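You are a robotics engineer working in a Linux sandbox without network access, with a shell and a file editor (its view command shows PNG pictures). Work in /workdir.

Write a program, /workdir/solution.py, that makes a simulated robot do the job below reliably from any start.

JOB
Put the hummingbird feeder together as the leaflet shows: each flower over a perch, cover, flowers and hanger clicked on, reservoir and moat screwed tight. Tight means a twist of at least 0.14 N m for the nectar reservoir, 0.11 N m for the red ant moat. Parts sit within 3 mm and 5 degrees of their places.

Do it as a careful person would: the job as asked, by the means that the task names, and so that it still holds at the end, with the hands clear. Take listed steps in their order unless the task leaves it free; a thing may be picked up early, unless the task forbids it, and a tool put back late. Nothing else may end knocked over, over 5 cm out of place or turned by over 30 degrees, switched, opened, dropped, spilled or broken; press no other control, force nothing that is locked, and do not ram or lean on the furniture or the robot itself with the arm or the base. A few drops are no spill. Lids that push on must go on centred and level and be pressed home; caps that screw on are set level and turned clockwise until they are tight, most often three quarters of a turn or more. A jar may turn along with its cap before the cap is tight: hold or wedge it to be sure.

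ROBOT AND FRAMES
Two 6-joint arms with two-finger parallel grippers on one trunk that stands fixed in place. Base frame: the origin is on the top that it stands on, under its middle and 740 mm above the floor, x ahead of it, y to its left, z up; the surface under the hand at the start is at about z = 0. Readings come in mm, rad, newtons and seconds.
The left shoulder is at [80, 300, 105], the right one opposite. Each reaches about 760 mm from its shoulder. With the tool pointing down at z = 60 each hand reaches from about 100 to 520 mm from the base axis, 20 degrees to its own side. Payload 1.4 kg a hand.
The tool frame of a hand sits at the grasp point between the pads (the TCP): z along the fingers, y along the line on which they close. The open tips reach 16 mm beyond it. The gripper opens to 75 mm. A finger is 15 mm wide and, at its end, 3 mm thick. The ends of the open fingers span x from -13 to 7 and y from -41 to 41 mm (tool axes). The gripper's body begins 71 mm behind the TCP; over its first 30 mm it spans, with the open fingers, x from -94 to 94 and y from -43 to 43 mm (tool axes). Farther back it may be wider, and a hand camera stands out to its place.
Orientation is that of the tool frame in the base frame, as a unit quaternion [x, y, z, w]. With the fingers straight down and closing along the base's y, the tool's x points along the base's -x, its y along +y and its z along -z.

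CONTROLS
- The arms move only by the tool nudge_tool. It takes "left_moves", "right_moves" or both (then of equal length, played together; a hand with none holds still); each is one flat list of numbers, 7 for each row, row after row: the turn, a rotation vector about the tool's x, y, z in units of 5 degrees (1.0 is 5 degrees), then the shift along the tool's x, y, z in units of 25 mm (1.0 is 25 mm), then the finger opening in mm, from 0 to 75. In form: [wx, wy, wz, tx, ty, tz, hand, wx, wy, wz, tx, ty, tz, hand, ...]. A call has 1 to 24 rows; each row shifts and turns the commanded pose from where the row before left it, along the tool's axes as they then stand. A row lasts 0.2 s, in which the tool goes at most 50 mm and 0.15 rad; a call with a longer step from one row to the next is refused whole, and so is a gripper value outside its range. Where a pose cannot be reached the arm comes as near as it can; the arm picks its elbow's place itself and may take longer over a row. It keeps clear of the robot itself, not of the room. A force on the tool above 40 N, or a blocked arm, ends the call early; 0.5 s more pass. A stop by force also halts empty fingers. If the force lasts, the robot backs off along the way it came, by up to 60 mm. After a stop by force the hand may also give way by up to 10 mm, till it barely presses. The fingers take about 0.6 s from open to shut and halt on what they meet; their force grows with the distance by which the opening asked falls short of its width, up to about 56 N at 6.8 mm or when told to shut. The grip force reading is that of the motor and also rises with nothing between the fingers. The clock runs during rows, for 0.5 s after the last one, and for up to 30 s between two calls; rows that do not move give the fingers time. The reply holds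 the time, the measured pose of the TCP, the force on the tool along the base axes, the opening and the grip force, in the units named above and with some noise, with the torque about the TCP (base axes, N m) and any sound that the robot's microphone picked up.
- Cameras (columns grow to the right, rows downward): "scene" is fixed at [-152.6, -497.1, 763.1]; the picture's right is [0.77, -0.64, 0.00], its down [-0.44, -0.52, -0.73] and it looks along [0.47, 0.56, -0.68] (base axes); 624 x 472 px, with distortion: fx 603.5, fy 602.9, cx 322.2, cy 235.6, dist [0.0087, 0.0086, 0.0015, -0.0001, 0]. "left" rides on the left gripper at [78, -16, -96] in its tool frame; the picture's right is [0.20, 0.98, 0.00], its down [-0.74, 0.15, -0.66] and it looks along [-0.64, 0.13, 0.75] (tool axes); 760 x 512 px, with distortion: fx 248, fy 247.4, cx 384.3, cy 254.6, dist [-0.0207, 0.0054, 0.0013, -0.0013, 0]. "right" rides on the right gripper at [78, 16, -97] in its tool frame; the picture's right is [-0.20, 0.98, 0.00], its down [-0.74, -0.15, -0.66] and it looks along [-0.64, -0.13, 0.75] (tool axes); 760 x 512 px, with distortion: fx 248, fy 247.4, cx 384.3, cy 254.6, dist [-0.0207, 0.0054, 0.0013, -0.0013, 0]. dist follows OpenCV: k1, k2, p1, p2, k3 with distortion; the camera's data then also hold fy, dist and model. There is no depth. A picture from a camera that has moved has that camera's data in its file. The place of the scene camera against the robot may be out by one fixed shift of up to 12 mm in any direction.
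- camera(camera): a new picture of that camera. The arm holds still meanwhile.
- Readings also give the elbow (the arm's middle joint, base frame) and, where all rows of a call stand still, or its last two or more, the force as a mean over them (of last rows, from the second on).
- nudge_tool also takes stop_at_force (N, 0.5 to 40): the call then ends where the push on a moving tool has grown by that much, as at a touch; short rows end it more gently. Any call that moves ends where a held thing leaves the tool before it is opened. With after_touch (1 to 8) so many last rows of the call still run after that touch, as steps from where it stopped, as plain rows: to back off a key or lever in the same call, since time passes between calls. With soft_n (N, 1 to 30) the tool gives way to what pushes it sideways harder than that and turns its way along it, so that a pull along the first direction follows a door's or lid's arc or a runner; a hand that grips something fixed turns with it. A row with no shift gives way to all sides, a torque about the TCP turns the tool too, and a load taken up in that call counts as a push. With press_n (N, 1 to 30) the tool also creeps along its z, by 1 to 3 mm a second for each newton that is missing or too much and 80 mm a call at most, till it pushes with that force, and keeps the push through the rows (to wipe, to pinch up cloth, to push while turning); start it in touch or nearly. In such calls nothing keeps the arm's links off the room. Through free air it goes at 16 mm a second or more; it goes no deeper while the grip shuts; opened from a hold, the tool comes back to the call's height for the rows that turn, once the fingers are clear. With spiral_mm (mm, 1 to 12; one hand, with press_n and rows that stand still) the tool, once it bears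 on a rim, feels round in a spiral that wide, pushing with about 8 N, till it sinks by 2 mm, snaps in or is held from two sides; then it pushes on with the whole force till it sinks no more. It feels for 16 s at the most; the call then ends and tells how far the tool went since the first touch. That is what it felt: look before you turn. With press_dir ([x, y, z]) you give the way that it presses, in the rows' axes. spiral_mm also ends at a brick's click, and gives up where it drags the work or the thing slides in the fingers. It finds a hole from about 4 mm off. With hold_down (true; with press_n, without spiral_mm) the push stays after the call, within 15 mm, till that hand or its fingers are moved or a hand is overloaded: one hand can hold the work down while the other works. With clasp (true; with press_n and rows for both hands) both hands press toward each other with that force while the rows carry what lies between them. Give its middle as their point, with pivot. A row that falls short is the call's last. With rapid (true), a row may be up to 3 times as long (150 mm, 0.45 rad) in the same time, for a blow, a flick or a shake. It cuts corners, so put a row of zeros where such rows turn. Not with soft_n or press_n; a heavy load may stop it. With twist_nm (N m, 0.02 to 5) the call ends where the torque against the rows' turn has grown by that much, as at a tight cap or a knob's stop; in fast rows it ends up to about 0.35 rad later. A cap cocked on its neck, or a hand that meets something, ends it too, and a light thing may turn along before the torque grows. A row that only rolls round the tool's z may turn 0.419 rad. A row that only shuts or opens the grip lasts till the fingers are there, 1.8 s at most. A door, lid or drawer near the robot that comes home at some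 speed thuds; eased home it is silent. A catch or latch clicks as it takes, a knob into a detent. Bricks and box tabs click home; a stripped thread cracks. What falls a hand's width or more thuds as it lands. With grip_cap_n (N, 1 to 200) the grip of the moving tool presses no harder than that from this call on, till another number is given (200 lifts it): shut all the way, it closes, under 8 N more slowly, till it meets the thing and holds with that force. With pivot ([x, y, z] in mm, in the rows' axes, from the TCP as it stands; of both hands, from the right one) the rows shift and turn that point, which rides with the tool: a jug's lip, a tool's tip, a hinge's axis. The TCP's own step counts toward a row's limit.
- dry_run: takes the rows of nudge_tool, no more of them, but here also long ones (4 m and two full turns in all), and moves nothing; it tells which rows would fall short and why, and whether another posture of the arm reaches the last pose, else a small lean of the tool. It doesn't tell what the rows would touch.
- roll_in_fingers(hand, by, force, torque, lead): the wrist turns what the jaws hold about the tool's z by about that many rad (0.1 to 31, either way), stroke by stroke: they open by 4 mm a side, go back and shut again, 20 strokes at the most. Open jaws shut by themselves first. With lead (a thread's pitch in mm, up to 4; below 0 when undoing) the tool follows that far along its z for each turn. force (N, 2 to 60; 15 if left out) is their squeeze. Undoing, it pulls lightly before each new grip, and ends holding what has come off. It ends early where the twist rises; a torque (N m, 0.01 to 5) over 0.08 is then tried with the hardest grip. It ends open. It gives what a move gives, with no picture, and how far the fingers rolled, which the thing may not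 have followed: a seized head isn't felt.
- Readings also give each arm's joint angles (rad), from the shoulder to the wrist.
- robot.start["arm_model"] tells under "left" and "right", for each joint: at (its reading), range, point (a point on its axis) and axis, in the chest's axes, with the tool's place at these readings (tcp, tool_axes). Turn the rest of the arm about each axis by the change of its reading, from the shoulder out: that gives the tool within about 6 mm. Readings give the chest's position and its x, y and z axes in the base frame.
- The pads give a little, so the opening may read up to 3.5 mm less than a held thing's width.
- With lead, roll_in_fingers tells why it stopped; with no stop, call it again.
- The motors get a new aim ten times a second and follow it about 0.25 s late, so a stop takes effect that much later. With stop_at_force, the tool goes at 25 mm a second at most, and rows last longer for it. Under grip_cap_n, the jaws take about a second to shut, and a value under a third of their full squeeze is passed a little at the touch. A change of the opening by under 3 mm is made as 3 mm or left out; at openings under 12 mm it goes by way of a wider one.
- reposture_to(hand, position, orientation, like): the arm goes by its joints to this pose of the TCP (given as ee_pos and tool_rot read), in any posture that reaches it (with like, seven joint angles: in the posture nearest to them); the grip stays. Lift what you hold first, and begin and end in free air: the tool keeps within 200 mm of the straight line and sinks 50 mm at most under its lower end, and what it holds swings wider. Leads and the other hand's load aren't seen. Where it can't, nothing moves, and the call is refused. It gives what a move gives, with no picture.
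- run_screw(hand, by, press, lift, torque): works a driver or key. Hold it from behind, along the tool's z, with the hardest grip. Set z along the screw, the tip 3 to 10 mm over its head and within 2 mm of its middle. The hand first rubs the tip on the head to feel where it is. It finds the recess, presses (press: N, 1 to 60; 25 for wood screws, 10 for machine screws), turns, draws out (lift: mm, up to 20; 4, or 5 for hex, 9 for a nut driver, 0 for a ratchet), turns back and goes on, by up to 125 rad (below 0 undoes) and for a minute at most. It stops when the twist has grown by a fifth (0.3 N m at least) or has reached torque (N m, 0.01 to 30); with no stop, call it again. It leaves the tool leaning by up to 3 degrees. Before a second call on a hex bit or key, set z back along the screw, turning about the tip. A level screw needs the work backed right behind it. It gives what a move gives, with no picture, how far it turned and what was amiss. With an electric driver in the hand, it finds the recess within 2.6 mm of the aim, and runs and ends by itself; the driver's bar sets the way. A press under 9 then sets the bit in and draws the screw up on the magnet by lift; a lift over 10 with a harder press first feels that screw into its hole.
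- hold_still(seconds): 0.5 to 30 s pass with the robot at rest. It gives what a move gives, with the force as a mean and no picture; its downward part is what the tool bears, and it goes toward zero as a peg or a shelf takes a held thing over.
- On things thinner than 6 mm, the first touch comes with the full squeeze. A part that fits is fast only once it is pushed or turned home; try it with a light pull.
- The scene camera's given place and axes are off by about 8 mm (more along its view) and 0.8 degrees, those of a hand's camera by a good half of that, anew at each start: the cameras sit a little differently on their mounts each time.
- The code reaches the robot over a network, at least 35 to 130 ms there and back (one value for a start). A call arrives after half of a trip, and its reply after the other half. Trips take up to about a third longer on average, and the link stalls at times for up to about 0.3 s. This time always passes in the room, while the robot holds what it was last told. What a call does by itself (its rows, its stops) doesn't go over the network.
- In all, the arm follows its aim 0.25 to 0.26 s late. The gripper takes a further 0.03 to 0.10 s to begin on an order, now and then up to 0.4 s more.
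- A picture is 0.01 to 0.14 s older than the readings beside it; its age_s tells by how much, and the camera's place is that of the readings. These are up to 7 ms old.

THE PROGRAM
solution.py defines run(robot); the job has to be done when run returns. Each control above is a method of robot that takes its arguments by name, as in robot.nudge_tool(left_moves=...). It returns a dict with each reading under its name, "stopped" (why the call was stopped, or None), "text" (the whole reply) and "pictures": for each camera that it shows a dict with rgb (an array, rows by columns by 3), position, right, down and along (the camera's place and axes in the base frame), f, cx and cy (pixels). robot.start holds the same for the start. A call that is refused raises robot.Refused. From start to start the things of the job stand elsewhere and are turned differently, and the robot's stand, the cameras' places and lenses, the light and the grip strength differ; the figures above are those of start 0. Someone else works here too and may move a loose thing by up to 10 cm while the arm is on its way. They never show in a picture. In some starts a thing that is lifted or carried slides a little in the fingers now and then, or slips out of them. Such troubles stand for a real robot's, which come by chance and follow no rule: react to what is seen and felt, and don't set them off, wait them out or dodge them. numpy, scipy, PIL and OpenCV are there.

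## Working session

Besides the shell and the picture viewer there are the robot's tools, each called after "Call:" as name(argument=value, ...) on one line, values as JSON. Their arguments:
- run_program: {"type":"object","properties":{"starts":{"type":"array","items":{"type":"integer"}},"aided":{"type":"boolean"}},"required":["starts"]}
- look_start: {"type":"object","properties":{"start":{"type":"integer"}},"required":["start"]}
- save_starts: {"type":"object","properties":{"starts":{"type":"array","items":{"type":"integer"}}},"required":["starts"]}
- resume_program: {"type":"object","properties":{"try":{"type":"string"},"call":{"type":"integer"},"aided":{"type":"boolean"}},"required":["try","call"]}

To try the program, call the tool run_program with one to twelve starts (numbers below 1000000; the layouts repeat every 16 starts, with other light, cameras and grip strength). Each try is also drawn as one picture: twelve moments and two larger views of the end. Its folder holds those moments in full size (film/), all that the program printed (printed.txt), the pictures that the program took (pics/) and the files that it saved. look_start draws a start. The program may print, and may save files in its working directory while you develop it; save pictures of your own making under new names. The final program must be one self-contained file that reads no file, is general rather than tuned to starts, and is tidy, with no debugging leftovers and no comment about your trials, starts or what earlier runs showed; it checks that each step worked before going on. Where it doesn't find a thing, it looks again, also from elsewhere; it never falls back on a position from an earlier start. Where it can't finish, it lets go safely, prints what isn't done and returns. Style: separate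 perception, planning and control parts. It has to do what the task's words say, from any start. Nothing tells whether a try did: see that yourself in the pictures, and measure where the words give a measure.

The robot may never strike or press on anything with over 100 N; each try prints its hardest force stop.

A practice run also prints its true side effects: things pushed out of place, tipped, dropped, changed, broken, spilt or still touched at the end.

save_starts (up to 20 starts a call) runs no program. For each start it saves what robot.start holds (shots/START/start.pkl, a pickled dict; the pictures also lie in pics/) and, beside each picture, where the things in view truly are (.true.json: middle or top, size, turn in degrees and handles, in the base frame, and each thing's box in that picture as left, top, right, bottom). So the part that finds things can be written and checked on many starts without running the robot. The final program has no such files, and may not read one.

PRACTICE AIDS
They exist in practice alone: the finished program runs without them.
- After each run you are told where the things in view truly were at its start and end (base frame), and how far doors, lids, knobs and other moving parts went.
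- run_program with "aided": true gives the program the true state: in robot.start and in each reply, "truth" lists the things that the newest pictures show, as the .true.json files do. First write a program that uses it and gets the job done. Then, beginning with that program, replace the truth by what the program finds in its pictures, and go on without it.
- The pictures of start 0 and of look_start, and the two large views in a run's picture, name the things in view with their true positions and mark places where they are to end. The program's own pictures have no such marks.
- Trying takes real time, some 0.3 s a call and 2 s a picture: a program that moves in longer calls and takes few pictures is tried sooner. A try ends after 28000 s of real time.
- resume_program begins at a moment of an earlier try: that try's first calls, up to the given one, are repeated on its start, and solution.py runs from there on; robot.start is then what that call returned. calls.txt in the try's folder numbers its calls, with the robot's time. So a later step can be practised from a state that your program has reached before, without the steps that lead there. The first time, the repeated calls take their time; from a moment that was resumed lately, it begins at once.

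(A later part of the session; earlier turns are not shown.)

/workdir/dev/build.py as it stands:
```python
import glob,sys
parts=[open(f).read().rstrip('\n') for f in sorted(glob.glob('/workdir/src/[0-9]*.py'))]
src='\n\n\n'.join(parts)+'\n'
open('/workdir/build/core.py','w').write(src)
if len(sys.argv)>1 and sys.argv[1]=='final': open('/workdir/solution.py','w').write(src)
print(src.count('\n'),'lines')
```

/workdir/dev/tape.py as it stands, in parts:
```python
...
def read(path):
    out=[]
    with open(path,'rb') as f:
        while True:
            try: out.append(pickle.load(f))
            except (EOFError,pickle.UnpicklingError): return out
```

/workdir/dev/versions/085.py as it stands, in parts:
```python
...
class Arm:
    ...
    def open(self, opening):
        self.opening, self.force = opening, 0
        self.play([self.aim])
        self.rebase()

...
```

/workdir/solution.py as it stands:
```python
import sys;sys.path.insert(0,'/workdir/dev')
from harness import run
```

View /workdir/runs/089_start138/film.png

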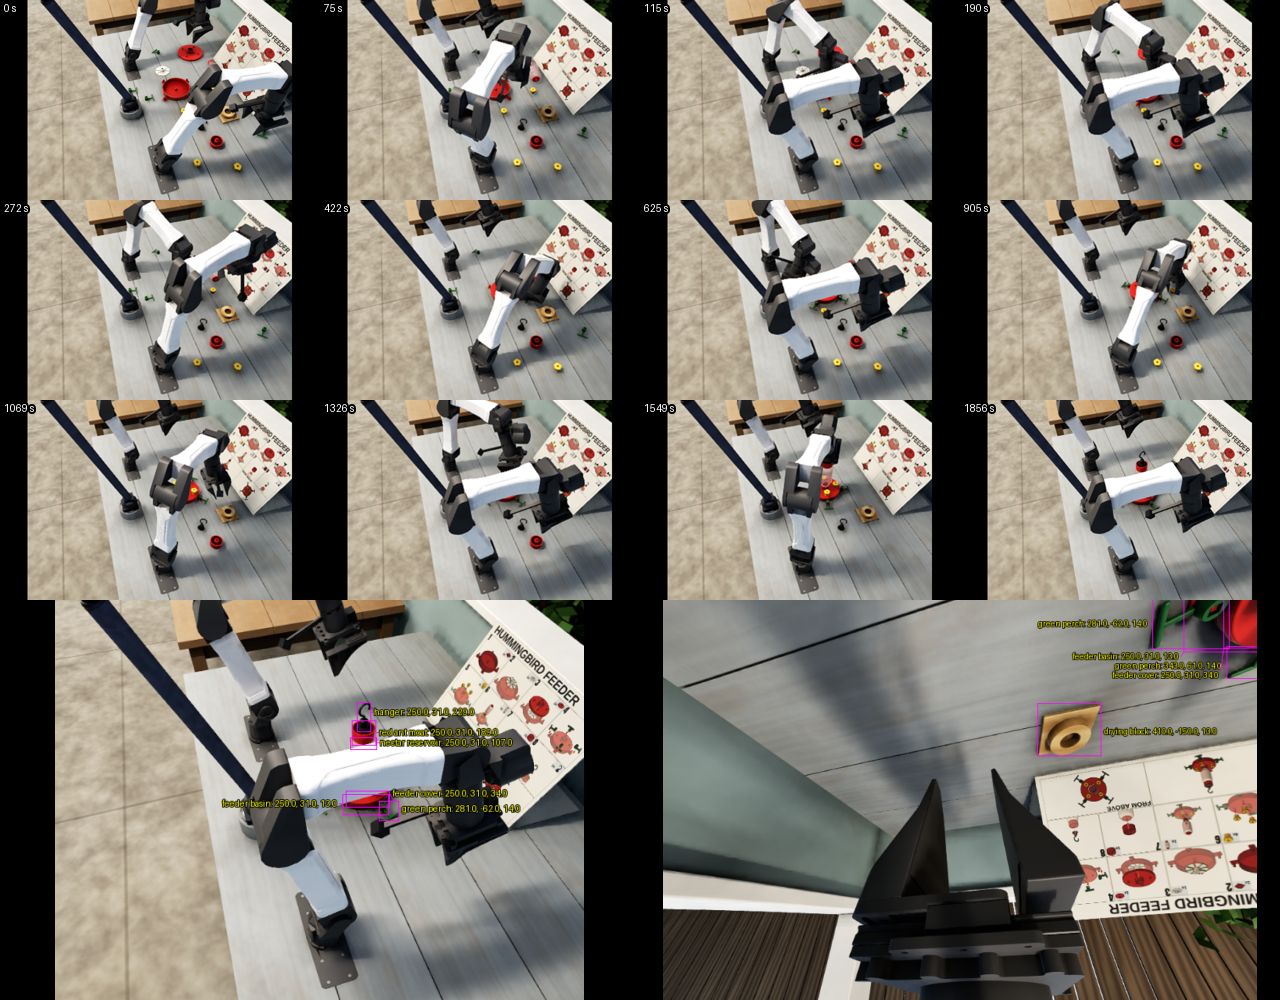

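```bash
cd /workdir; echo '{"setbacks":8}' > dev/limit.json; python3 dev/build.py final; cp solution.py dev/versions/090.py; wc -l solution.py; awk 'length>120' solution.py | wc -l; grep -n "open(\|pickle\|truth\|TODO\|debug" solution.py | head; python3 -c "import ast;ast.parse(open('solution.py').read());print('ok')"; diff dev/versions/085.py solution.py
```

```text
3243 lines
3243 solution.py
0
2522:    def open(self, opening):
2711:        arm.open(opening)
3217:            arm.open(grip.opening)
ok
1439c1439,1442
<         """Looks farther round for a thing in a hand or for the feeder. Returns a motion and a fit."""
---
>         """Looks farther round for a thing in a hand or for the feeder. Returns a motion and a fit.
> 
>         One flower or perch looks like another, so these alone don't prove that the feeder has moved far.
>         """
1448c1451,1453
<             if fit.overall > CONVINCING:
---
>             telling = [member.kind.count == 1 for member in members] & (fit.support > SUPPORTED) & (fit.extent > 20)
>             far = not root.parent and norm(apply(motion, root.middle) - root.middle) > 20
>             if fit.overall > CONVINCING and (telling.any() or not far):
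2949,2950c2954,2955
<             candidates = [body] if body else self.scout.find(step.kind)
<             seats, goals = self.goals_for(step)
---
>             candidates = [body] if body else self.find_parts(step)
>             seats, goals = self.goals_for(step, body)
2961,2965c2966,3002
<     def goals_for(self, step):
<         """The step's free seats in the host's frame, and the same as goals for the planner."""
<         taken = [body.pose[:3, 3] for body in self.on_feeder(step.kind) if not body.unsettled]
<         seats = np.array([seat for seat in step.seats if all(norm(seat[:3, 3] - place) > 20 for place in taken)])
<         costs = 0.0
---
>     def find_parts(self, step):
>         """The parts for a step that lie about. If there is none, one may have dropped onto its seat."""
>         try:
>             return self.scout.find(step.kind)
>         except Setback:
>             self.check_seats(step, Body(self.world.belief, step.kind))
>             raise
> 
>     def free_seats(self, step, but=None):
>         """The seats, in the host's frame, that hold no part but the given one."""
>         taken = [body.pose[:3, 3] for body in self.on_feeder(step.kind) if body is not but]
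>         return np.array([seat for seat in step.seats if all(norm(seat[:3, 3] - place) > 20 for place in taken)])
> 
>     def check_seats(self, step, body):
>         """Supposes a missing part on each free seat in turn, and keeps it where two pictures bear that out."""
>         host, seats = self.host_of(step), self.free_seats(step)
>         body.confirmed = body.unsettled = True
>         for seat in seats[np.argsort(norm((seats - body.pose)[:, :3, 3]))]:
>             seat, tried, found = nearest_equivalent(seat, body.pose, step.period), [], False
>             body.anchor(host, raised(host.world @ seat, 0 if body.fast else step.rest), JUST_LET_GO)
>             self.world.bodies.append(body)
>             try:
>                 if all(self.scout.make_out(body, tried) for _ in range(2)):
>                     _, sideways, height, _ = self.misfit(step, body)
>                     found = sideways < 8 and -2 < height < step.entry + 3
>             finally:
>                 if not found:
>                     self.world.bodies.remove(body)
>             if found:
>                 for double in self.world.of_kind(step.kind):
>                     if not double.parent and same_place(double, body):
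>                         self.world.forget(double)
>                 return
> 
>     def goals_for(self, step, body):
>         """The seats that are free for a part, in the host's frame, and the same as goals for the planner."""
>         seats, costs = self.free_seats(step, body), 0.0
3008a3046
>         self.rig.sounds.discard(SNAP)
3011d3048
<             self.rig.sounds.discard(SNAP)
3021c3058
<             if height < step.engaged:
---
>             if self.has_clicked(step, body) or height < step.engaged:
3033a3071,3080
>         self.leave(step, arm, body, tool_at(max(height, 0)) @ body.pose, body.grip)
> 
>     def has_clicked(self, step, body):
>         """Takes a click that was heard as the part's own. Tells whether the part is fast."""
>         body.fast |= step.clicks and SNAP in self.rig.sounds
>         return body.fast
> 
>     def leave(self, step, arm, body, pose, grip):
>         """Lets a part go on its host. A click at the very end of a press has only been reported by now."""
>         self.has_clicked(step, body)
3035,3036c3082,3083
<         body.anchor(self.host_of(step), tool_at(max(height, 0)) @ body.pose, JUST_LET_GO)
<         self.handler.let_go(arm, body.grip.opening)
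---
>         body.anchor(self.host_of(step), pose, JUST_LET_GO)
>         self.handler.let_go(arm, grip.opening)
3061,3064c3108,3116
<         for force in np.arange(5, min(step.push + 6 * body.presses, HARDEST_PRESS) + 1, 3):
<             if not (step.clicks and SNAP in self.rig.sounds):
<                 arm.bear(force, tool, grip.point)
<         body.fast, body.presses = step.clicks and SNAP in self.rig.sounds, body.presses + 1
---
>         try:
>             for force in np.arange(5, min(step.push + 6 * body.presses, HARDEST_PRESS) + 1, 3):
>                 if not self.has_clicked(step, body):
>                     arm.bear(force, tool, grip.point)
>         except Setback:  # a stop by force only ends the press
>             if body not in self.world.bodies:
>                 raise
>         body.presses += 1
>         self.has_clicked(step, body)
3081c3133
<             if not self.scout.make_out(body, tried) and body.absent:
---
>             if not self.scout.make_out(body, tried) and (body.absent or astray and looks_left == 1):
3083c3135,3136
<                 raise Setback(f"the {body.kind.name} is no longer on the feeder")
---
>                 self.check_seats(step, body)
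>                 raise Setback(f"the {body.kind.name} doesn't show where it was let go")
3119,3121c3172
<         body.unsettled = True
<         body.anchor(body.parent, body.world @ spin(turn), JUST_LET_GO)
<         self.handler.let_go(arm, grip.opening)
---
>         self.leave(step, arm, body, body.world @ spin(turn), grip)
3163,3165c3214
<                 body.unsettled = True
<                 body.anchor(body.parent, body.world, JUST_LET_GO)
<                 self.handler.let_go(arm, grip.opening)
---
>                 self.leave(step, arm, body, body.world, grip)
```

Call:
run_program(starts=[210,211,212,213,214,215,216,217,218,219,220,221], aided=false)

```text
start 210: the program ran to its end; ended at 1667 s after 697 calls; force stops 0; side effects: none; picture: runs/090_start210/film.png
truly, at the start (base frame, mm): feeder basin middle [314.0, -204.0, 13.0], turned -180.0 degrees; white baffle ring middle [157.0, -186.0, 9.0], turned -79.0 degrees; green perch middle [139.0, 99.0, 10.0], turned -38.0 degrees; green perch middle [451.0, 212.0, 10.0], turned 80.0 degrees; green perch middle [81.0, -445.0, 10.0], turned 22.0 degrees; green perch middle [541.0, -446.0, 10.0], turned -80.0 degrees; feeder cover middle [406.0, 51.0, 15.0], turned -97.0 degrees; yellow flower port middle [159.0, -83.0, 11.0], turned -35.0 degrees; yellow flower port middle [274.0, -363.0, 11.0], turned 137.0 degrees; yellow flower port middle [253.0, -100.0, 11.0], turned -9.0 degrees; yellow flower port middle [176.0, -308.0, 11.0], turned -62.0 degrees; nectar reservoir middle [327.0, -576.0, 29.0], turned -34.0 degrees; red ant moat middle [449.0, -163.0, 20.0], turned 38.0 degrees; hanger middle [329.0, -76.0, 8.0], turned 2.0 degrees; drying block middle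 [410.0, -350.0, 13.0], turned -90.0 degrees; leaflet middle [614.0, -180.0, 133.0], turned -90.0 degrees
truly, at the end (base frame, mm): feeder basin middle [264.0, 24.0, 13.0], turned 174.0 degrees; white baffle ring middle [264.0, 24.0, 13.0], turned -25.0 degrees; green perch middle [203.0, 100.0, 14.0], turned 129.0 degrees; green perch middle [326.0, -52.0, 14.0], turned -51.0 degrees; green perch middle [340.0, 85.0, 14.0], turned 39.0 degrees; green perch middle [188.0, -38.0, 14.0], turned -141.0 degrees; feeder cover middle [264.0, 24.0, 34.0], turned 174.0 degrees; yellow flower port middle [233.0, 62.0, 41.0], turned 57.0 degrees; yellow flower port middle [302.0, 54.0, 41.0], turned 99.0 degrees; yellow flower port middle [226.0, -7.0, 42.0], turned 39.0 degrees; yellow flower port middle [295.0, -15.0, 41.0], turned -156.0 degrees; nectar reservoir middle [264.0, 24.0, 107.0], turned 93.0 degrees; red ant moat middle [264.0, 24.0, 189.0], turned 83.0 degrees; hanger middle [264.0, 24.0, 229.0], turned 105.0 degrees; drying block middle [410.0, -350.0, 13.0], turned -90.0 degrees; leaflet middle [614.0, -180.0, 133.0], turned -90.0 degrees
Trying again: the basin lies otherwise than was thought.
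Trying again: the reservoir lies otherwise than was thought.
The feeder is put together.

start 211: the program ran to its end; ended at 1573 s after 705 calls; force stops 0; side effects: none; picture: runs/090_start211/film.png
truly, at the start (base frame, mm): feeder basin middle [263.0, -73.0, 13.0], turned 61.0 degrees; white baffle ring middle [501.0, -208.0, 9.0], turned 172.0 degrees; green perch middle [224.0, 364.0, 10.0], turned 14.0 degrees; green perch middle [179.0, 188.0, 10.0], turned 50.0 degrees; green perch middle [401.0, -391.0, 10.0], turned 128.0 degrees; green perch middle [309.0, -529.0, 10.0], turned 42.0 degrees; feeder cover middle [407.0, 154.0, 15.0], turned 107.0 degrees; yellow flower port middle [255.0, -304.0, 11.0], turned 51.0 degrees; yellow flower port middle [177.0, -404.0, 11.0], turned 18.0 degrees; yellow flower port middle [314.0, -251.0, 11.0], turned 108.0 degrees; yellow flower port middle [481.0, -19.0, 11.0], turned -14.0 degrees; nectar reservoir middle [489.0, -365.0, 29.0], turned 84.0 degrees; red ant moat middle [623.0, -413.0, 20.0], turned 161.0 degrees; hanger middle [460.0, -89.0, 8.0], turned 117.0 degrees; drying block middle [460.0, -300.0, 13.0], turned -90.0 degrees; leaflet middle [664.0, -130.0, 133.0], turned -90.0 degrees
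truly, at the end (base frame, mm): feeder basin middle [255.0, -7.0, 13.0], turned -10.0 degrees; green perch middle [198.0, 73.0, 14.0], turned 125.0 degrees; green perch middle [311.0, -87.0, 14.0], turned -55.0 degrees; green perch middle [334.0, 49.0, 14.0], turned 35.0 degrees; green perch middle [175.0, -64.0, 14.0], turned -145.0 degrees; feeder cover middle [255.0, -7.0, 34.0], turned -11.0 degrees; yellow flower port middle [214.0, -35.0, 42.0], turned -65.0 degrees; yellow flower port middle [227.0, 33.0, 42.0], turned 50.0 degrees; yellow flower port middle [295.0, 21.0, 41.0], turned -177.0 degrees; yellow flower port middle [283.0, -47.0, 41.0], turned -131.0 degrees; nectar reservoir middle [255.0, -7.0, 107.0], turned 79.0 degrees; red ant moat middle [255.0, -7.0, 189.0], turned -154.0 degrees; hanger middle [255.0, -7.0, 229.0], turned -153.0 degrees; drying block middle [460.0, -301.0, 13.0], turned -90.0 degrees; leaflet middle [667.0, -135.0, 133.0], turned -89.0 degrees
Trying again: the perch lies otherwise than was thought.
The feeder is put together.

start 212: the program ran to its end; ended at 1739 s after 735 calls; force stops 0; side effects: none; picture: runs/090_start212/film.png
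truly, at the start (base frame, mm): feeder basin middle [422.0, 68.0, 13.0], turned 2.0 degrees; white baffle ring middle [205.0, 199.0, 9.0], turned 176.0 degrees; green perch middle [287.0, 492.0, 10.0], turned 3.0 degrees; green perch middle [432.0, -394.0, 10.0], turned -50.0 degrees; green perch middle [332.0, -291.0, 10.0], turned 117.0 degrees; feeder cover middle [588.0, 364.0, 15.0], turned -161.0 degrees; yellow flower port middle [443.0, -237.0, 11.0], turned -141.0 degrees; yellow flower port middle [477.0, -54.0, 11.0], turned -85.0 degrees; yellow flower port middle [139.0, -88.0, 11.0], turned -62.0 degrees; yellow flower port middle [323.0, -113.0, 11.0], turned 134.0 degrees; nectar reservoir middle [234.0, 2.0, 29.0], turned 16.0 degrees; red ant moat middle [357.0, -216.0, 20.0], turned -20.0 degrees; hanger middle [281.0, 121.0, 8.0], turned -105.0 degrees; drying block middle [460.0, -150.0, 13.0], turned -90.0 degrees; leaflet middle [660.0, 25.0, 133.0], turned -91.0 degrees
truly, at the end (base frame, mm): feeder basin middle [248.0, 6.0, 13.0], turned -145.0 degrees; white baffle ring middle [248.0, 6.0, 13.0], turned 75.0 degrees; green perch middle [151.0, 23.0, 14.0], turned 170.0 degrees; green perch middle [265.0, 102.0, 14.0], turned 80.0 degrees; green perch middle [231.0, -91.0, 14.0], turned -100.0 degrees; green perch middle [344.0, -11.0, 14.0], turned -10.0 degrees; feeder cover middle [248.0, 6.0, 34.0], turned 35.0 degrees; yellow flower port middle [239.0, -43.0, 41.0], turned 168.0 degrees; yellow flower port middle [296.0, -3.0, 41.0], turned 12.0 degrees; yellow flower port middle [199.0, 14.0, 41.0], turned -136.0 degrees; yellow flower port middle [256.0, 54.0, 41.0], turned -71.0 degrees; nectar reservoir middle [248.0,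 6.0, 107.0], turned 164.0 degrees; red ant moat middle [248.0, 6.0, 189.0], turned -142.0 degrees; hanger middle [248.0, 5.0, 229.0], turned 87.0 degrees; drying block middle [460.0, -150.0, 13.0], turned -90.0 degrees
Trying again: the basin lies otherwise than was thought.
Trying again: the fingers missed the perch.
The feeder is put together.

start 213: the program ran to its end; ended at 1485 s after 665 calls; force stops 0; side effects: none; picture: runs/090_start213/film.png
truly, at the start (base frame, mm): feeder basin middle [332.0, -14.0, 13.0], turned -94.0 degrees; white baffle ring middle [307.0, 214.0, 9.0], turned 155.0 degrees; green perch middle [495.0, 65.0, 10.0], turned 79.0 degrees; green perch middle [344.0, 437.0, 10.0], turned -78.0 degrees; green perch middle [142.0, -243.0, 10.0], turned -77.0 degrees; green perch middle [259.0, -201.0, 10.0], turned 31.0 degrees; feeder cover middle [497.0, 467.0, 15.0], turned -127.0 degrees; yellow flower port middle [387.0, -356.0, 11.0], turned 127.0 degrees; yellow flower port middle [276.0, -307.0, 11.0], turned -122.0 degrees; yellow flower port middle [497.0, -362.0, 11.0], turned 151.0 degrees; yellow flower port middle [275.0, 115.0, 11.0], turned -108.0 degrees; nectar reservoir middle [452.0, -119.0, 28.0], turned -85.0 degrees; red ant moat middle [584.0, -359.0, 20.0], turned -84.0 degrees; hanger middle [128.0, -62.0, 8.0], turned -92.0 degrees; drying block middle [460.0, -200.0, 13.0], turned -90.0 degrees; leaflet middle [662.0, -18.0, 133.0], turned -91.0 degrees
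truly, at the end (base frame, mm): feeder basin middle [318.0, 17.0, 13.0], turned 156.0 degrees; green perch middle [353.0, -74.0, 14.0], turned -69.0 degrees; green perch middle [282.0, 108.0, 14.0], turned 111.0 degrees; green perch middle [227.0, -19.0, 14.0], turned -159.0 degrees; green perch middle [408.0, 53.0, 14.0], turned 21.0 degrees; feeder cover middle [318.0, 17.0, 34.0], turned 156.0 degrees; yellow flower port middle [272.0, -1.0, 41.0], turned 147.0 degrees; yellow flower port middle [363.0, 35.0, 41.0], turned -117.0 degrees; yellow flower port middle [300.0, 63.0, 41.0], turned 91.0 degrees; yellow flower port middle [335.0, -29.0, 42.0], turned 151.0 degrees; nectar reservoir middle [318.0, 17.0, 107.0], turned 120.0 degrees; red ant moat middle [318.0, 17.0, 189.0], turned -78.0 degrees; hanger middle [318.0, 17.0, 229.0], turned 95.0 degrees; drying block middle [460.0, -200.0, 13.0], turned -90.0 degrees
The feeder is put together.

start 214: the program ran to its end; ended at 1751 s after 757 calls; force stops 0; side effects: none; picture: runs/090_start214/film.png
truly, at the start (base frame, mm): feeder basin middle [350.0, -30.0, 13.0], turned -90.0 degrees; white baffle ring middle [174.0, 327.0, 9.0], turned -5.0 degrees; green perch middle [324.0, 451.0, 10.0], turned -96.0 degrees; green perch middle [545.0, 325.0, 10.0], turned -169.0 degrees; green perch middle [565.0, -212.0, 10.0], turned -178.0 degrees; green perch middle [283.0, -320.0, 10.0], turned 60.0 degrees; feeder cover middle [425.0, 208.0, 15.0], turned -88.0 degrees; yellow flower port middle [169.0, -71.0, 11.0], turned -65.0 degrees; yellow flower port middle [237.0, -409.0, 11.0], turned -22.0 degrees; yellow flower port middle [238.0, -224.0, 11.0], turned 162.0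 degrees; yellow flower port middle [249.0, 130.0, 11.0], turned 70.0 degrees; nectar reservoir middle [596.0, -333.0, 29.0], turned -177.0 degrees; red ant moat middle [686.0, -269.0, 20.0], turned 22.0 degrees; hanger middle [334.0, 98.0, 8.0], turned 89.0 degrees; drying block middle [460.0, -200.0, 13.0], turned -90.0 degrees; leaflet middle [660.0, 49.0, 133.0], turned -88.0 degrees
truly, at the end (base frame, mm): feeder basin middle [289.0, -2.0, 13.0], turned -139.0 degrees; green perch middle [386.0, -9.0, 14.0], turned -4.0 degrees; green perch middle [296.0, 95.0, 14.0], turned 86.0 degrees; green perch middle [191.0, 5.0, 14.0], turned 176.0 degrees; green perch middle [282.0, -99.0, 14.0], turned -94.0 degrees; feeder cover middle [289.0, -2.0, 34.0], turned -139.0 degrees; yellow flower port middle [285.0, -51.0, 41.0], turned -99.0 degrees; yellow flower port middle [240.0, 2.0, 41.0], turned -103.0 degrees; yellow flower port middle [292.0, 47.0, 41.0], turned -136.0 degrees; yellow flower port middle [337.0, -6.0, 41.0], turned -143.0 degrees; nectar reservoir middle [289.0, -2.0, 107.0], turned 107.0 degrees; red ant moat middle [289.0, -2.0, 189.0], turned 16.0 degrees; hanger middle [289.0, -2.0, 229.0], turned 79.0 degrees; drying block middle [460.0, -200.0, 13.0], turned -90.0 degrees
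Trying again: the flower slipped out of the fingers.
The feeder is put together.

start 215: the program ran to its end; ended at 912 s after 336 calls; force stops 0; side effects: none; picture: runs/090_start215/film.png
truly, at the start (base frame, mm): feeder basin middle [275.0, 17.0, 13.0], turned -167.0 degrees; white baffle ring middle [102.0, 109.0, 9.0], turned -64.0 degrees; green perch middle [181.0, 258.0, 10.0], turned 146.0 degrees; green perch middle [552.0, 349.0, 10.0], turned -131.0 degrees; green perch middle [210.0, -396.0, 10.0], turned -130.0 degrees; green perch middle [418.0, -94.0, 10.0], turned -76.0 degrees; feeder cover middle [442.0, 209.0, 15.0], turned -95.0 degrees; yellow flower port middle [516.0, -287.0, 11.0], turned -113.0 degrees; yellow flower port middle [208.0, -148.0, 11.0], turned -103.0 degrees; yellow flower port middle [516.0, -345.0, 11.0], turned -176.0 degrees; yellow flower port middle [295.0, -169.0, 11.0], turned -116.0 degrees; nectar reservoir middle [358.0, -300.0, 29.0], turned 66.0 degrees; red ant moat middle [363.0, -175.0, 20.0], turned -46.0 degrees; hanger middle [460.0, 16.0, 8.0], turned -152.0 degrees; drying block middle [460.0, -200.0, 13.0], turned -90.0 degrees; leaflet middle [653.0, -64.0, 133.0], turned -90.0 degrees
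truly, at the end (base frame, mm): feeder basin middle [286.0, -1.0, 13.0], turned 179.0 degrees; white baffle ring middle [251.0, 9.0, 27.0], turned 59.0 degrees; green perch middle [181.0, 258.0, 10.0], turned 146.0 degrees; green perch middle [552.0, 349.0, 10.0], turned -131.0 degrees; green perch middle [210.0, -396.0, 10.0], turned -130.0 degrees; green perch middle [418.0, -94.0, 10.0], turned -76.0 degrees; feeder cover middle [442.0, 209.0, 15.0], turned -95.0 degrees; yellow flower port middle [516.0, -287.0, 11.0], turned -113.0 degrees; yellow flower port middle [208.0, -148.0, 11.0], turned -103.0 degrees; yellow flower port middle [516.0, -345.0, 11.0], turned -176.0 degrees; yellow flower port middle [295.0, -169.0, 11.0], turned -116.0 degrees; nectar reservoir middle [358.0, -300.0, 29.0], turned 66.0 degrees; red ant moat middle [345.0, -125.0, 20.0], turned -50.0 degrees; hanger middle [460.0, 16.0, 8.0], turned -152.0 degrees; drying block middle [460.0, -200.0, 13.0], turned -90.0 degrees
Trying again: the baffle slipped out of the fingers.
Trying again: no baffle in sight.
Trying again: no baffle in sight.
Trying again: no baffle in sight.
Trying again: index -1 is out of bounds for axis 0 with size 0.
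Trying again: no baffle in sight.
Trying again: no baffle in sight.
Trying again: no baffle in sight.
Trying again: no baffle in sight.
Trying again: no baffle in sight.
Trying again: no baffle in sight.
Trying again: no baffle in sight.
Trying again: no baffle in sight.
Trying again: no baffle in sight.
Trying again: no baffle in sight.
Trying again: no baffle in sight.
Giving up: no baffle in sight. Not done: baffle, cover, perch, flower, reservoir, moat, hanger.

start 216: the program ran to its end; ended at 1726 s after 759 calls; force stops 0; side effects: none; picture: runs/090_start216/film.png
truly, at the start (base frame, mm): feeder basin middle [261.0, 261.0, 13.0], turned -114.0 degrees; white baffle ring middle [382.0, 425.0, 9.0], turned 151.0 degrees; green perch middle [536.0, 602.0, 10.0], turned 76.0 degrees; green perch middle [422.0, 607.0, 10.0], turned 164.0 degrees; green perch middle [273.0, -1.0, 10.0], turned -37.0 degrees; green perch middle [403.0, 291.0, 10.0], turned 40.0 degrees; feeder cover middle [124.0, 636.0, 15.0], turned 14.0 degrees; yellow flower port middle [375.0, -170.0, 11.0], turned 170.0 degrees; yellow flower port middle [236.0, 130.0, 11.0], turned -98.0 degrees; yellow flower port middle [183.0, -93.0, 11.0], turned -161.0 degrees; yellow flower port middle [529.0, 4.0, 11.0], turned 170.0 degrees; nectar reservoir middle [389.0, 70.0, 29.0], turned 168.0 degrees; red ant moat middle [608.0, 7.0, 20.0], turned -57.0 degrees; hanger middle [486.0, 296.0, 8.0], turned 125.0 degrees; drying block middle [478.0, 126.0, 13.0], turned -80.0 degrees; leaflet middle [664.0, 270.0, 133.0], turned -90.0 degrees
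truly, at the end (base frame, mm): feeder basin middle [325.0, 20.0, 13.0], turned -158.0 degrees; green perch middle [364.0, 109.0, 14.0], turned 67.0 degrees; green perch middle [415.0, -19.0, 14.0], turned -23.0 degrees; green perch middle [235.0, 58.0, 14.0], turned 157.0 degrees; green perch middle [287.0, -70.0, 14.0], turned -113.0 degrees; feeder cover middle [325.0, 20.0, 34.0], turned 112.0 degrees; yellow flower port middle [280.0, 39.0, 41.0], turned -64.0 degrees; yellow flower port middle [370.0, 1.0, 41.0], turned -39.0 degrees; yellow flower port middle [306.0, -25.0, 41.0], turned -86.0 degrees; yellow flower port middle [344.0, 65.0, 41.0], turned -72.0 degrees; nectar reservoir middle [325.0, 20.0, 107.0], turned 7.0 degrees; red ant moat middle [325.0, 20.0, 189.0], turned -165.0 degrees; hanger middle [325.0, 20.0, 229.0], turned 103.0 degrees; drying block middle [478.0, 126.0, 13.0], turned -80.0 degrees; leaflet middle [664.0, 270.0, 133.0], turned -90.0 degrees
Trying again: the cover didn't show plainly.
Trying again: the basin slipped out of the fingers.
Trying again: the basin slipped out of the fingers.
Trying again: the hanger slipped out of the fingers.
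Trying again: the hanger lies otherwise than was thought.
Trying again: the hanger lies otherwise than was thought.
The feeder is put together.

start 217: the program ran to its end; ended at 1711 s after 699 calls; force stops 0; side effects: none; picture: runs/090_start217/film.png
truly, at the start (base frame, mm): feeder basin middle [350.0, 70.0, 13.0], turned -90.0 degrees; white baffle ring middle [348.0, 521.0, 9.0], turned 178.0 degrees; green perch middle [177.0, 113.0, 10.0], turned -166.0 degrees; green perch middle [496.0, 301.0, 10.0], turned -30.0 degrees; green perch middle [107.0, -53.0, 10.0], turned 43.0 degrees; green perch middle [379.0, -227.0, 10.0], turned -69.0 degrees; feeder cover middle [236.0, 318.0, 15.0], turned 58.0 degrees; yellow flower port middle [278.0, -163.0, 11.0], turned -86.0 degrees; yellow flower port middle [453.0, 176.0, 11.0], turned 81.0 degrees; yellow flower port middle [514.0, 107.0, 11.0], turned -37.0 degrees; yellow flower port middle [203.0, -1.0, 11.0], turned -108.0 degrees; nectar reservoir middle [321.0, -82.0, 29.0], turned 82.0 degrees; red ant moat middle [541.0, -280.0, 20.0], turned 37.0 degrees; hanger middle [620.0, 431.0, 8.0], turned 54.0 degrees; drying block middle [439.0, -98.0, 13.0], turned -87.0 degrees; leaflet middle [664.0, 70.0, 133.0], turned -90.0 degrees
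truly, at the end (base frame, mm): feeder basin middle [261.0, 80.0, 13.0], turned 155.0 degrees; white baffle ring middle [261.0, 80.0, 13.0], turned -16.0 degrees; green perch middle [227.0, 172.0, 14.0], turned 110.0 degrees; green perch middle [294.0, -12.0, 14.0], turned -70.0 degrees; green perch middle [169.0, 47.0, 14.0], turned -160.0 degrees; green perch middle [352.0, 113.0, 14.0], turned 20.0 degrees; feeder cover middle [261.0, 80.0, 34.0], turned 154.0 degrees; yellow flower port middle [307.0, 96.0, 41.0], turned 83.0 degrees; yellow flower port middle [214.0, 64.0, 41.0], turned -40.0 degrees; yellow flower port middle [244.0, 126.0, 42.0], turned 111.0 degrees; yellow flower port middle [277.0, 34.0, 41.0], turned 178.0 degrees; nectar reservoir middle [261.0, 80.0, 107.0], turned 74.0 degrees; red ant moat middle [261.0, 80.0, 189.0], turned 56.0 degrees; hanger middle [261.0, 80.0, 229.0], turned 97.0 degrees; drying block middle [439.0, -98.0, 13.0], turned -87.0 degrees
Trying again: the baffle lies otherwise than was thought.
Trying again: the flower slipped out of the fingers.
The feeder is put together.

start 218: the program ran to its end; ended at 1588 s after 665 calls; force stops 0; side effects: none; picture: runs/090_start218/film.png
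truly, at the start (base frame, mm): feeder basin middle [240.0, 62.0, 13.0], turned 75.0 degrees; white baffle ring middle [218.0, 221.0, 9.0], turned -111.0 degrees; green perch middle [231.0, 385.0, 10.0], turned 123.0 degrees; green perch middle [35.0, 125.0, 10.0], turned -9.0 degrees; green perch middle [99.0, 50.0, 10.0], turned 2.0 degrees; green perch middle [508.0, -284.0, 10.0], turned -134.0 degrees; feeder cover middle [414.0, 318.0, 15.0], turned -1.0 degrees; yellow flower port middle [406.0, -5.0, 11.0], turned -14.0 degrees; yellow flower port middle [325.0, -392.0, 11.0], turned 78.0 degrees; yellow flower port middle [227.0, -83.0, 11.0], turned -159.0 degrees; yellow flower port middle [189.0, -332.0, 11.0], turned -126.0 degrees; nectar reservoir middle [460.0, 110.0, 29.0], turned 167.0 degrees; red ant moat middle [297.0, -271.0, 20.0], turned -36.0 degrees; hanger middle [284.0, -166.0, 8.0], turned 142.0 degrees; drying block middle [410.0, -150.0, 13.0], turned -90.0 degrees; leaflet middle [614.0, 20.0, 133.0], turned -90.0 degrees
truly, at the end (base frame, mm): feeder basin middle [255.0, 50.0, 13.0], turned -18.0 degrees; green perch middle [301.0, -37.0, 14.0], turned -63.0 degrees; green perch middle [210.0, 137.0, 14.0], turned 117.0 degrees; green perch middle [169.0, 5.0, 14.0], turned -153.0 degrees; green perch middle [342.0, 95.0, 14.0], turned 27.0 degrees; feeder cover middle [255.0, 50.0, 34.0], turned -18.0 degrees; yellow flower port middle [233.0, 94.0, 41.0], turned -137.0 degrees; yellow flower port middle [299.0, 73.0, 41.0], turned -118.0 degrees; yellow flower port middle [212.0, 28.0, 41.0], turned 143.0 degrees; yellow flower port middle [278.0, 7.0, 41.0], turned 43.0 degrees; nectar reservoir middle [255.0, 50.0,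 107.0], turned 80.0 degrees; red ant moat middle [255.0, 50.0, 189.0], turned 82.0 degrees; hanger middle [255.0, 50.0, 229.0], turned 94.0 degrees; drying block middle [410.0, -150.0, 13.0], turned -90.0 degrees
Trying again: the perch isn't where it was.
Trying again: the right arm fell short.
The feeder is put together.

start 219: the program ran to its end; ended at 1679 s after 739 calls; force stops 0; side effects: none; picture: runs/090_start219/film.png
truly, at the start (base frame, mm): feeder basin middle [369.0, 10.0, 13.0], turned -28.0 degrees; white baffle ring middle [136.0, -48.0, 9.0], turned -1.0 degrees; green perch middle [292.0, -274.0, 10.0], turned -11.0 degrees; green perch middle [651.0, -447.0, 10.0], turned -18.0 degrees; green perch middle [397.0, -372.0, 10.0], turned -35.0 degrees; feeder cover middle [310.0, 235.0, 15.0], turned -127.0 degrees; yellow flower port middle [238.0, -95.0, 11.0], turned 41.0 degrees; yellow flower port middle [400.0, -250.0, 11.0], turned -39.0 degrees; yellow flower port middle [760.0, -203.0, 11.0], turned -137.0 degrees; yellow flower port middle [558.0, -518.0, 11.0], turned -69.0 degrees; nectar reservoir middle [541.0, -329.0, 29.0], turned -169.0 degrees; red ant moat middle [731.0, -283.0, 20.0], turned 36.0 degrees; hanger middle [416.0, -154.0, 8.0], turned -40.0 degrees; drying block middle [608.0, -170.0, 13.0], turned -45.0 degrees; leaflet middle [631.0, 87.0, 133.0], turned -46.0 degrees
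truly, at the end (base frame, mm): feeder basin middle [337.0, 51.0, 13.0], turned -103.0 degrees; green perch middle [255.0, -2.0, 14.0], turned -148.0 degrees; green perch middle [420.0, 103.0, 14.0], turned 32.0 degrees; green perch middle [285.0, 133.0, 14.0], turned 122.0 degrees; green perch middle [390.0, -32.0, 14.0], turned -58.0 degrees; feeder cover middle [337.0, 51.0, 34.0], turned -13.0 degrees; yellow flower port middle [379.0, 77.0, 41.0], turned 54.0 degrees; yellow flower port middle [311.0, 92.0, 41.0], turned -164.0 degrees; yellow flower port middle [364.0, 9.0, 41.0], turned 123.0 degrees; yellow flower port middle [296.0, 25.0, 41.0], turned 33.0 degrees; nectar reservoir middle [337.0, 51.0, 107.0], turned 163.0 degrees; red ant moat middle [337.0, 51.0, 189.0], turned 45.0 degrees; hanger middle [337.0, 51.0, 229.0], turned 104.0 degrees; drying block middle [608.0, -170.0, 13.0], turned -45.0 degrees; leaflet middle [631.0, 87.0, 133.0], turned -46.0 degrees
The feeder is put together.

start 220: the program ran to its end; ended at 1660 s after 708 calls; force stops 0; side effects: none; picture: runs/090_start220/film.png
truly, at the start (base frame, mm): feeder basin middle [425.0, -122.0, 13.0], turned -86.0 degrees; white baffle ring middle [173.0, 80.0, 9.0], turned -18.0 degrees; green perch middle [182.0, -45.0, 10.0], turned 74.0 degrees; green perch middle [225.0, 292.0, 10.0], turned -60.0 degrees; green perch middle [142.0, -346.0, 10.0], turned -75.0 degrees; green perch middle [342.0, -545.0, 10.0], turned 38.0 degrees; feeder cover middle [403.0, 150.0, 15.0], turned -58.0 degrees; yellow flower port middle [299.0, -223.0, 11.0], turned -8.0 degrees; yellow flower port middle [272.0, -332.0, 11.0], turned -93.0 degrees; yellow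 flower port middle [241.0, -255.0, 11.0], turned -164.0 degrees; yellow flower port middle [208.0, -360.0, 11.0], turned -136.0 degrees; nectar reservoir middle [415.0, -357.0, 29.0], turned -115.0 degrees; red ant moat middle [601.0, -412.0, 20.0], turned 47.0 degrees; hanger middle [244.0, -150.0, 8.0], turned 7.0 degrees; drying block middle [394.0, -274.0, 13.0], turned -116.0 degrees; leaflet middle [664.0, -130.0, 133.0], turned -90.0 degrees
truly, at the end (base frame, mm): feeder basin middle [310.0, -9.0, 13.0], turned -174.0 degrees; green perch middle [249.0, -85.0, 14.0], turned -129.0 degrees; green perch middle [386.0, -71.0, 14.0], turned -39.0 degrees; green perch middle [234.0, 52.0, 14.0], turned 141.0 degrees; green perch middle [372.0, 67.0, 14.0], turned 51.0 degrees; feeder cover middle [310.0, -9.0, 34.0], turned -174.0 degrees; yellow flower port middle [272.0, 22.0, 41.0], turned -80.0 degrees; yellow flower port middle [341.0, 29.0, 41.0], turned 40.0 degrees; yellow flower port middle [279.0, -47.0, 41.0], turned -79.0 degrees; yellow flower port middle [348.0, -40.0, 42.0], turned -102.0 degrees; nectar reservoir middle [310.0, -9.0, 107.0], turned -148.0 degrees; red ant moat middle [310.0, -9.0, 189.0], turned 22.0 degrees; hanger middle [310.0, -9.0, 229.0], turned -163.0 degrees; drying block middle [394.0, -274.0, 13.0], turned -116.0 degrees; leaflet middle [664.0, -130.0, 133.0], turned -90.0 degrees
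Trying again: the baffle isn't where it was.
Trying again: the perch lies otherwise than was thought.
Trying again: the flower slipped out of the fingers.
The feeder is put together.

start 221: the program ran to its end; ended at 1500 s after 657 calls; force stops 0; side effects: none; picture: runs/090_start221/film.png
truly, at the start (base frame, mm): feeder basin middle [351.0, 46.0, 13.0], turned -96.0 degrees; white baffle ring middle [187.0, 245.0, 9.0], turned 24.0 degrees; green perch middle [476.0, 120.0, 10.0], turned -170.0 degrees; green perch middle [220.0, 429.0, 10.0], turned 88.0 degrees; green perch middle [508.0, -215.0, 10.0], turned -65.0 degrees; green perch middle [405.0, -208.0, 10.0], turned 65.0 degrees; feeder cover middle [440.0, 310.0, 15.0], turned -70.0 degrees; yellow flower port middle [342.0, -85.0, 11.0], turned 112.0 degrees; yellow flower port middle [316.0, -289.0, 11.0], turned 104.0 degrees; yellow flower port middle [147.0, 34.0, 11.0], turned -170.0 degrees; yellow flower port middle [449.0, -324.0, 11.0], turned 2.0 degrees; nectar reservoir middle [192.0, -160.0, 29.0], turned -46.0 degrees; red ant moat middle [649.0, -223.0, 20.0], turned 108.0 degrees; drying block middle [460.0, -100.0, 13.0], turned -90.0 degrees; leaflet middle [646.0, 58.0, 133.0], turned -91.0 degrees
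truly, at the end (base frame, mm): feeder basin middle [301.0, 34.0, 13.0], turned -174.0 degrees; green perch middle [377.0, -27.0, 14.0], turned -39.0 degrees; green perch middle [224.0, 95.0, 14.0], turned 141.0 degrees; green perch middle [361.0, 110.0, 14.0], turned 51.0 degrees; green perch middle [240.0, -43.0, 14.0], turned -129.0 degrees; feeder cover middle [301.0, 34.0, 34.0], turned -173.0 degrees; yellow flower port middle [270.0, -5.0, 41.0], turned 144.0 degrees; yellow flower port middle [331.0, 72.0, 41.0], turned -44.0 degrees; yellow flower port middle [262.0, 64.0, 41.0], turned 161.0 degrees; yellow flower port middle [339.0, 3.0, 41.0], turned -49.0 degrees; nectar reservoir middle [301.0, 34.0, 107.0], turned 106.0 degrees; red ant moat middle [301.0, 34.0, 189.0], turned 73.0 degrees; hanger middle [300.0, 34.0, 229.0], turned -15.0 degrees; drying block middle [460.0, -100.0, 13.0], turned -90.0 degrees
The feeder is put together.
```

View /workdir/runs/090_start215/film.png

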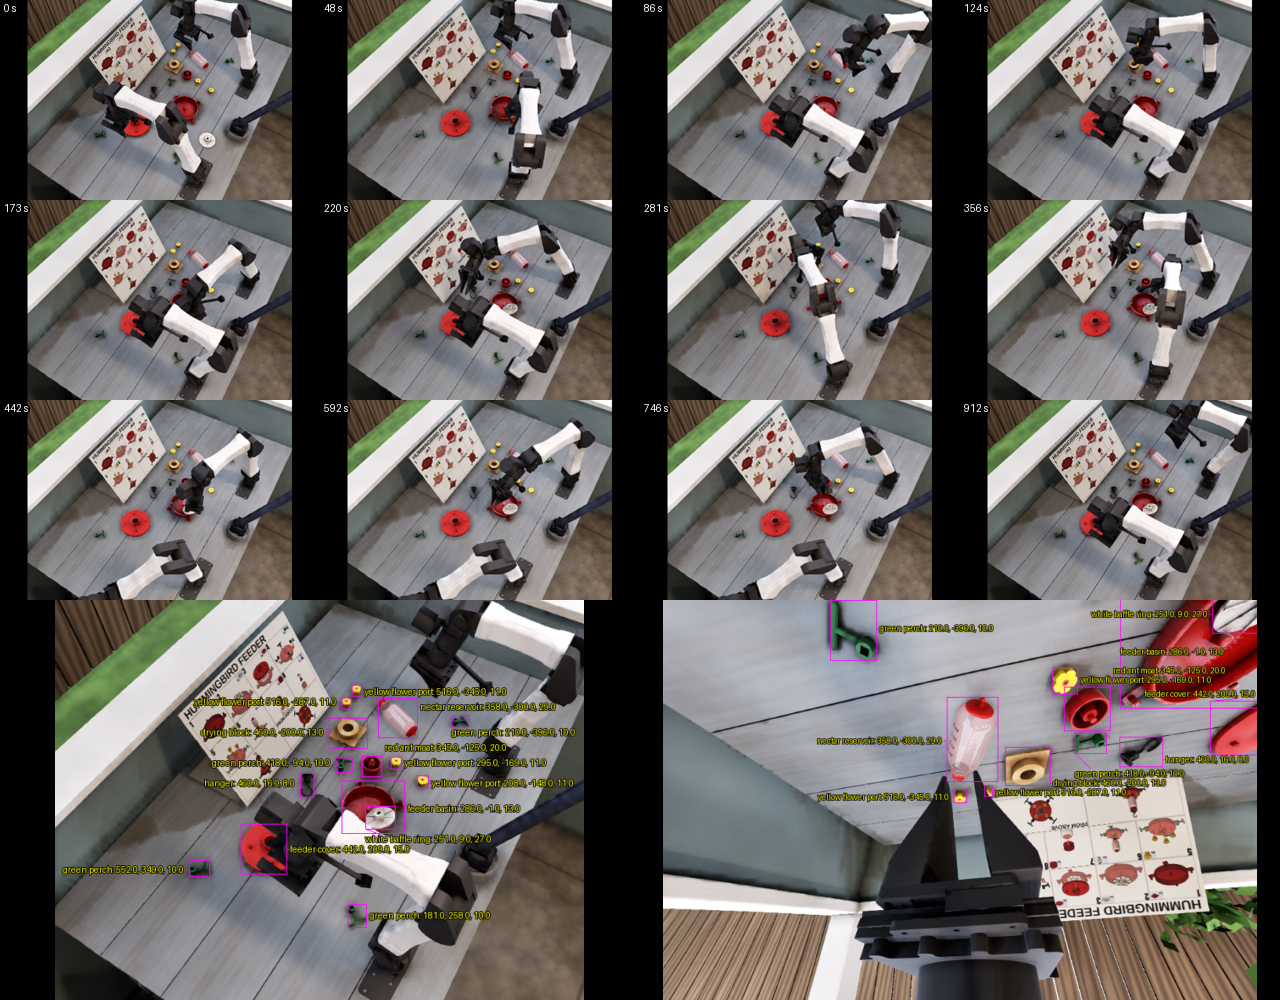

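```bash
cd /workdir; ls runs/090_start215 runs/090_start215/pics | head -150; cat runs/090_start215/printed.txt; wc -l src/*
```

```text
runs/090_start215:
calls.txt
film
film.png
pics
printed.txt
solution.py

runs/090_start215/pics:
000_left.json
000_left.png
000_right.json
000_right.png
000_scene.json
000_scene.png
003_left.json
003_left.png
006_left.json
006_left.png
009_left.json
009_left.png
012_left.json
012_left.png
016_left.json
016_left.png
019_left.json
019_left.png
021_right.json
021_right.png
024_right.json
024_right.png
027_right.json
027_right.png
030_right.json
030_right.png
034_right.json
034_right.png
037_right.json
037_right.png
038_scene.json
038_scene.png
042_right.json
042_right.png
047_right.json
047_right.png
050_right.json
050_right.png
058_right.json
058_right.png
062_right.json
062_right.png
069_right.json
069_right.png
075_right.json
075_right.png
078_right.json
078_right.png
080_right.json
080_right.png
082_right.json
082_right.png
085_right.json
085_right.png
087_left.json
087_left.png
091_right.json
091_right.png
093_right.json
093_right.png
097_right.json
097_right.png
099_right.json
099_right.png
102_left.json
102_left.png
104_right.json
104_right.png
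106_left.json
106_left.png
108_left.json
108_left.png
111_left.json
111_left.png
113_left.json
113_left.png
115_left.json
115_left.png
117_left.json
117_left.png
120_left.json
120_left.png
122_left.json
122_left.png
124_left.json
124_left.png
128_left.json
128_left.png
130_right.json
130_right.png
132_right.json
132_right.png
134_left.json
134_left.png
137_left.json
137_left.png
140_left.json
140_left.png
142_left.json
142_left.png
145_right.json
145_right.png
151_left.json
151_left.png
153_left.json
153_left.png
155_left.json
155_left.png
157_left.json
157_left.png
160_left.json
160_left.png
162_left.json
162_left.png
164_right.json
164_right.png
166_right.json
166_right.png
168_right.json
168_right.png
171_right.json
171_right.png
173_right.json
173_right.png
175_right.json
175_right.png
178_right.json
178_right.png
181_right.json
181_right.png
183_right.json
183_right.png
185_right.json
185_right.png
187_right.json
187_right.png
189_right.json
189_right.png
192_right.json
192_right.png
194_right.json
Trying again: the baffle slipped out of the fingers.
Trying again: no baffle in sight.
Trying again: no baffle in sight.
Trying again: no baffle in sight.
Trying again: index -1 is out of bounds for axis 0 with size 0.
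Trying again: no baffle in sight.
Trying again: no baffle in sight.
Trying again: no baffle in sight.
Trying again: no baffle in sight.
Trying again: no baffle in sight.
Trying again: no baffle in sight.
Trying again: no baffle in sight.
Trying again: no baffle in sight.
Trying again: no baffle in sight.
Trying again: no baffle in sight.
Trying again: no baffle in sight.
Giving up: no baffle in sight. Not done: baffle, cover, perch, flower, reservoir, moat, hanger.
    20 src/00_head.py
   210 src/10_geometry.py
   111 src/20_shapes.py
   143 src/30_kinematics.py
   158 src/40_edges.py
   273 src/45_search.py
   225 src/50_filter.py
   471 src/55_world.py
   204 src/60_room.py
   432 src/65_grasps.py
   335 src/70_control.py
   639 src/80_task.py
  3221 total
```

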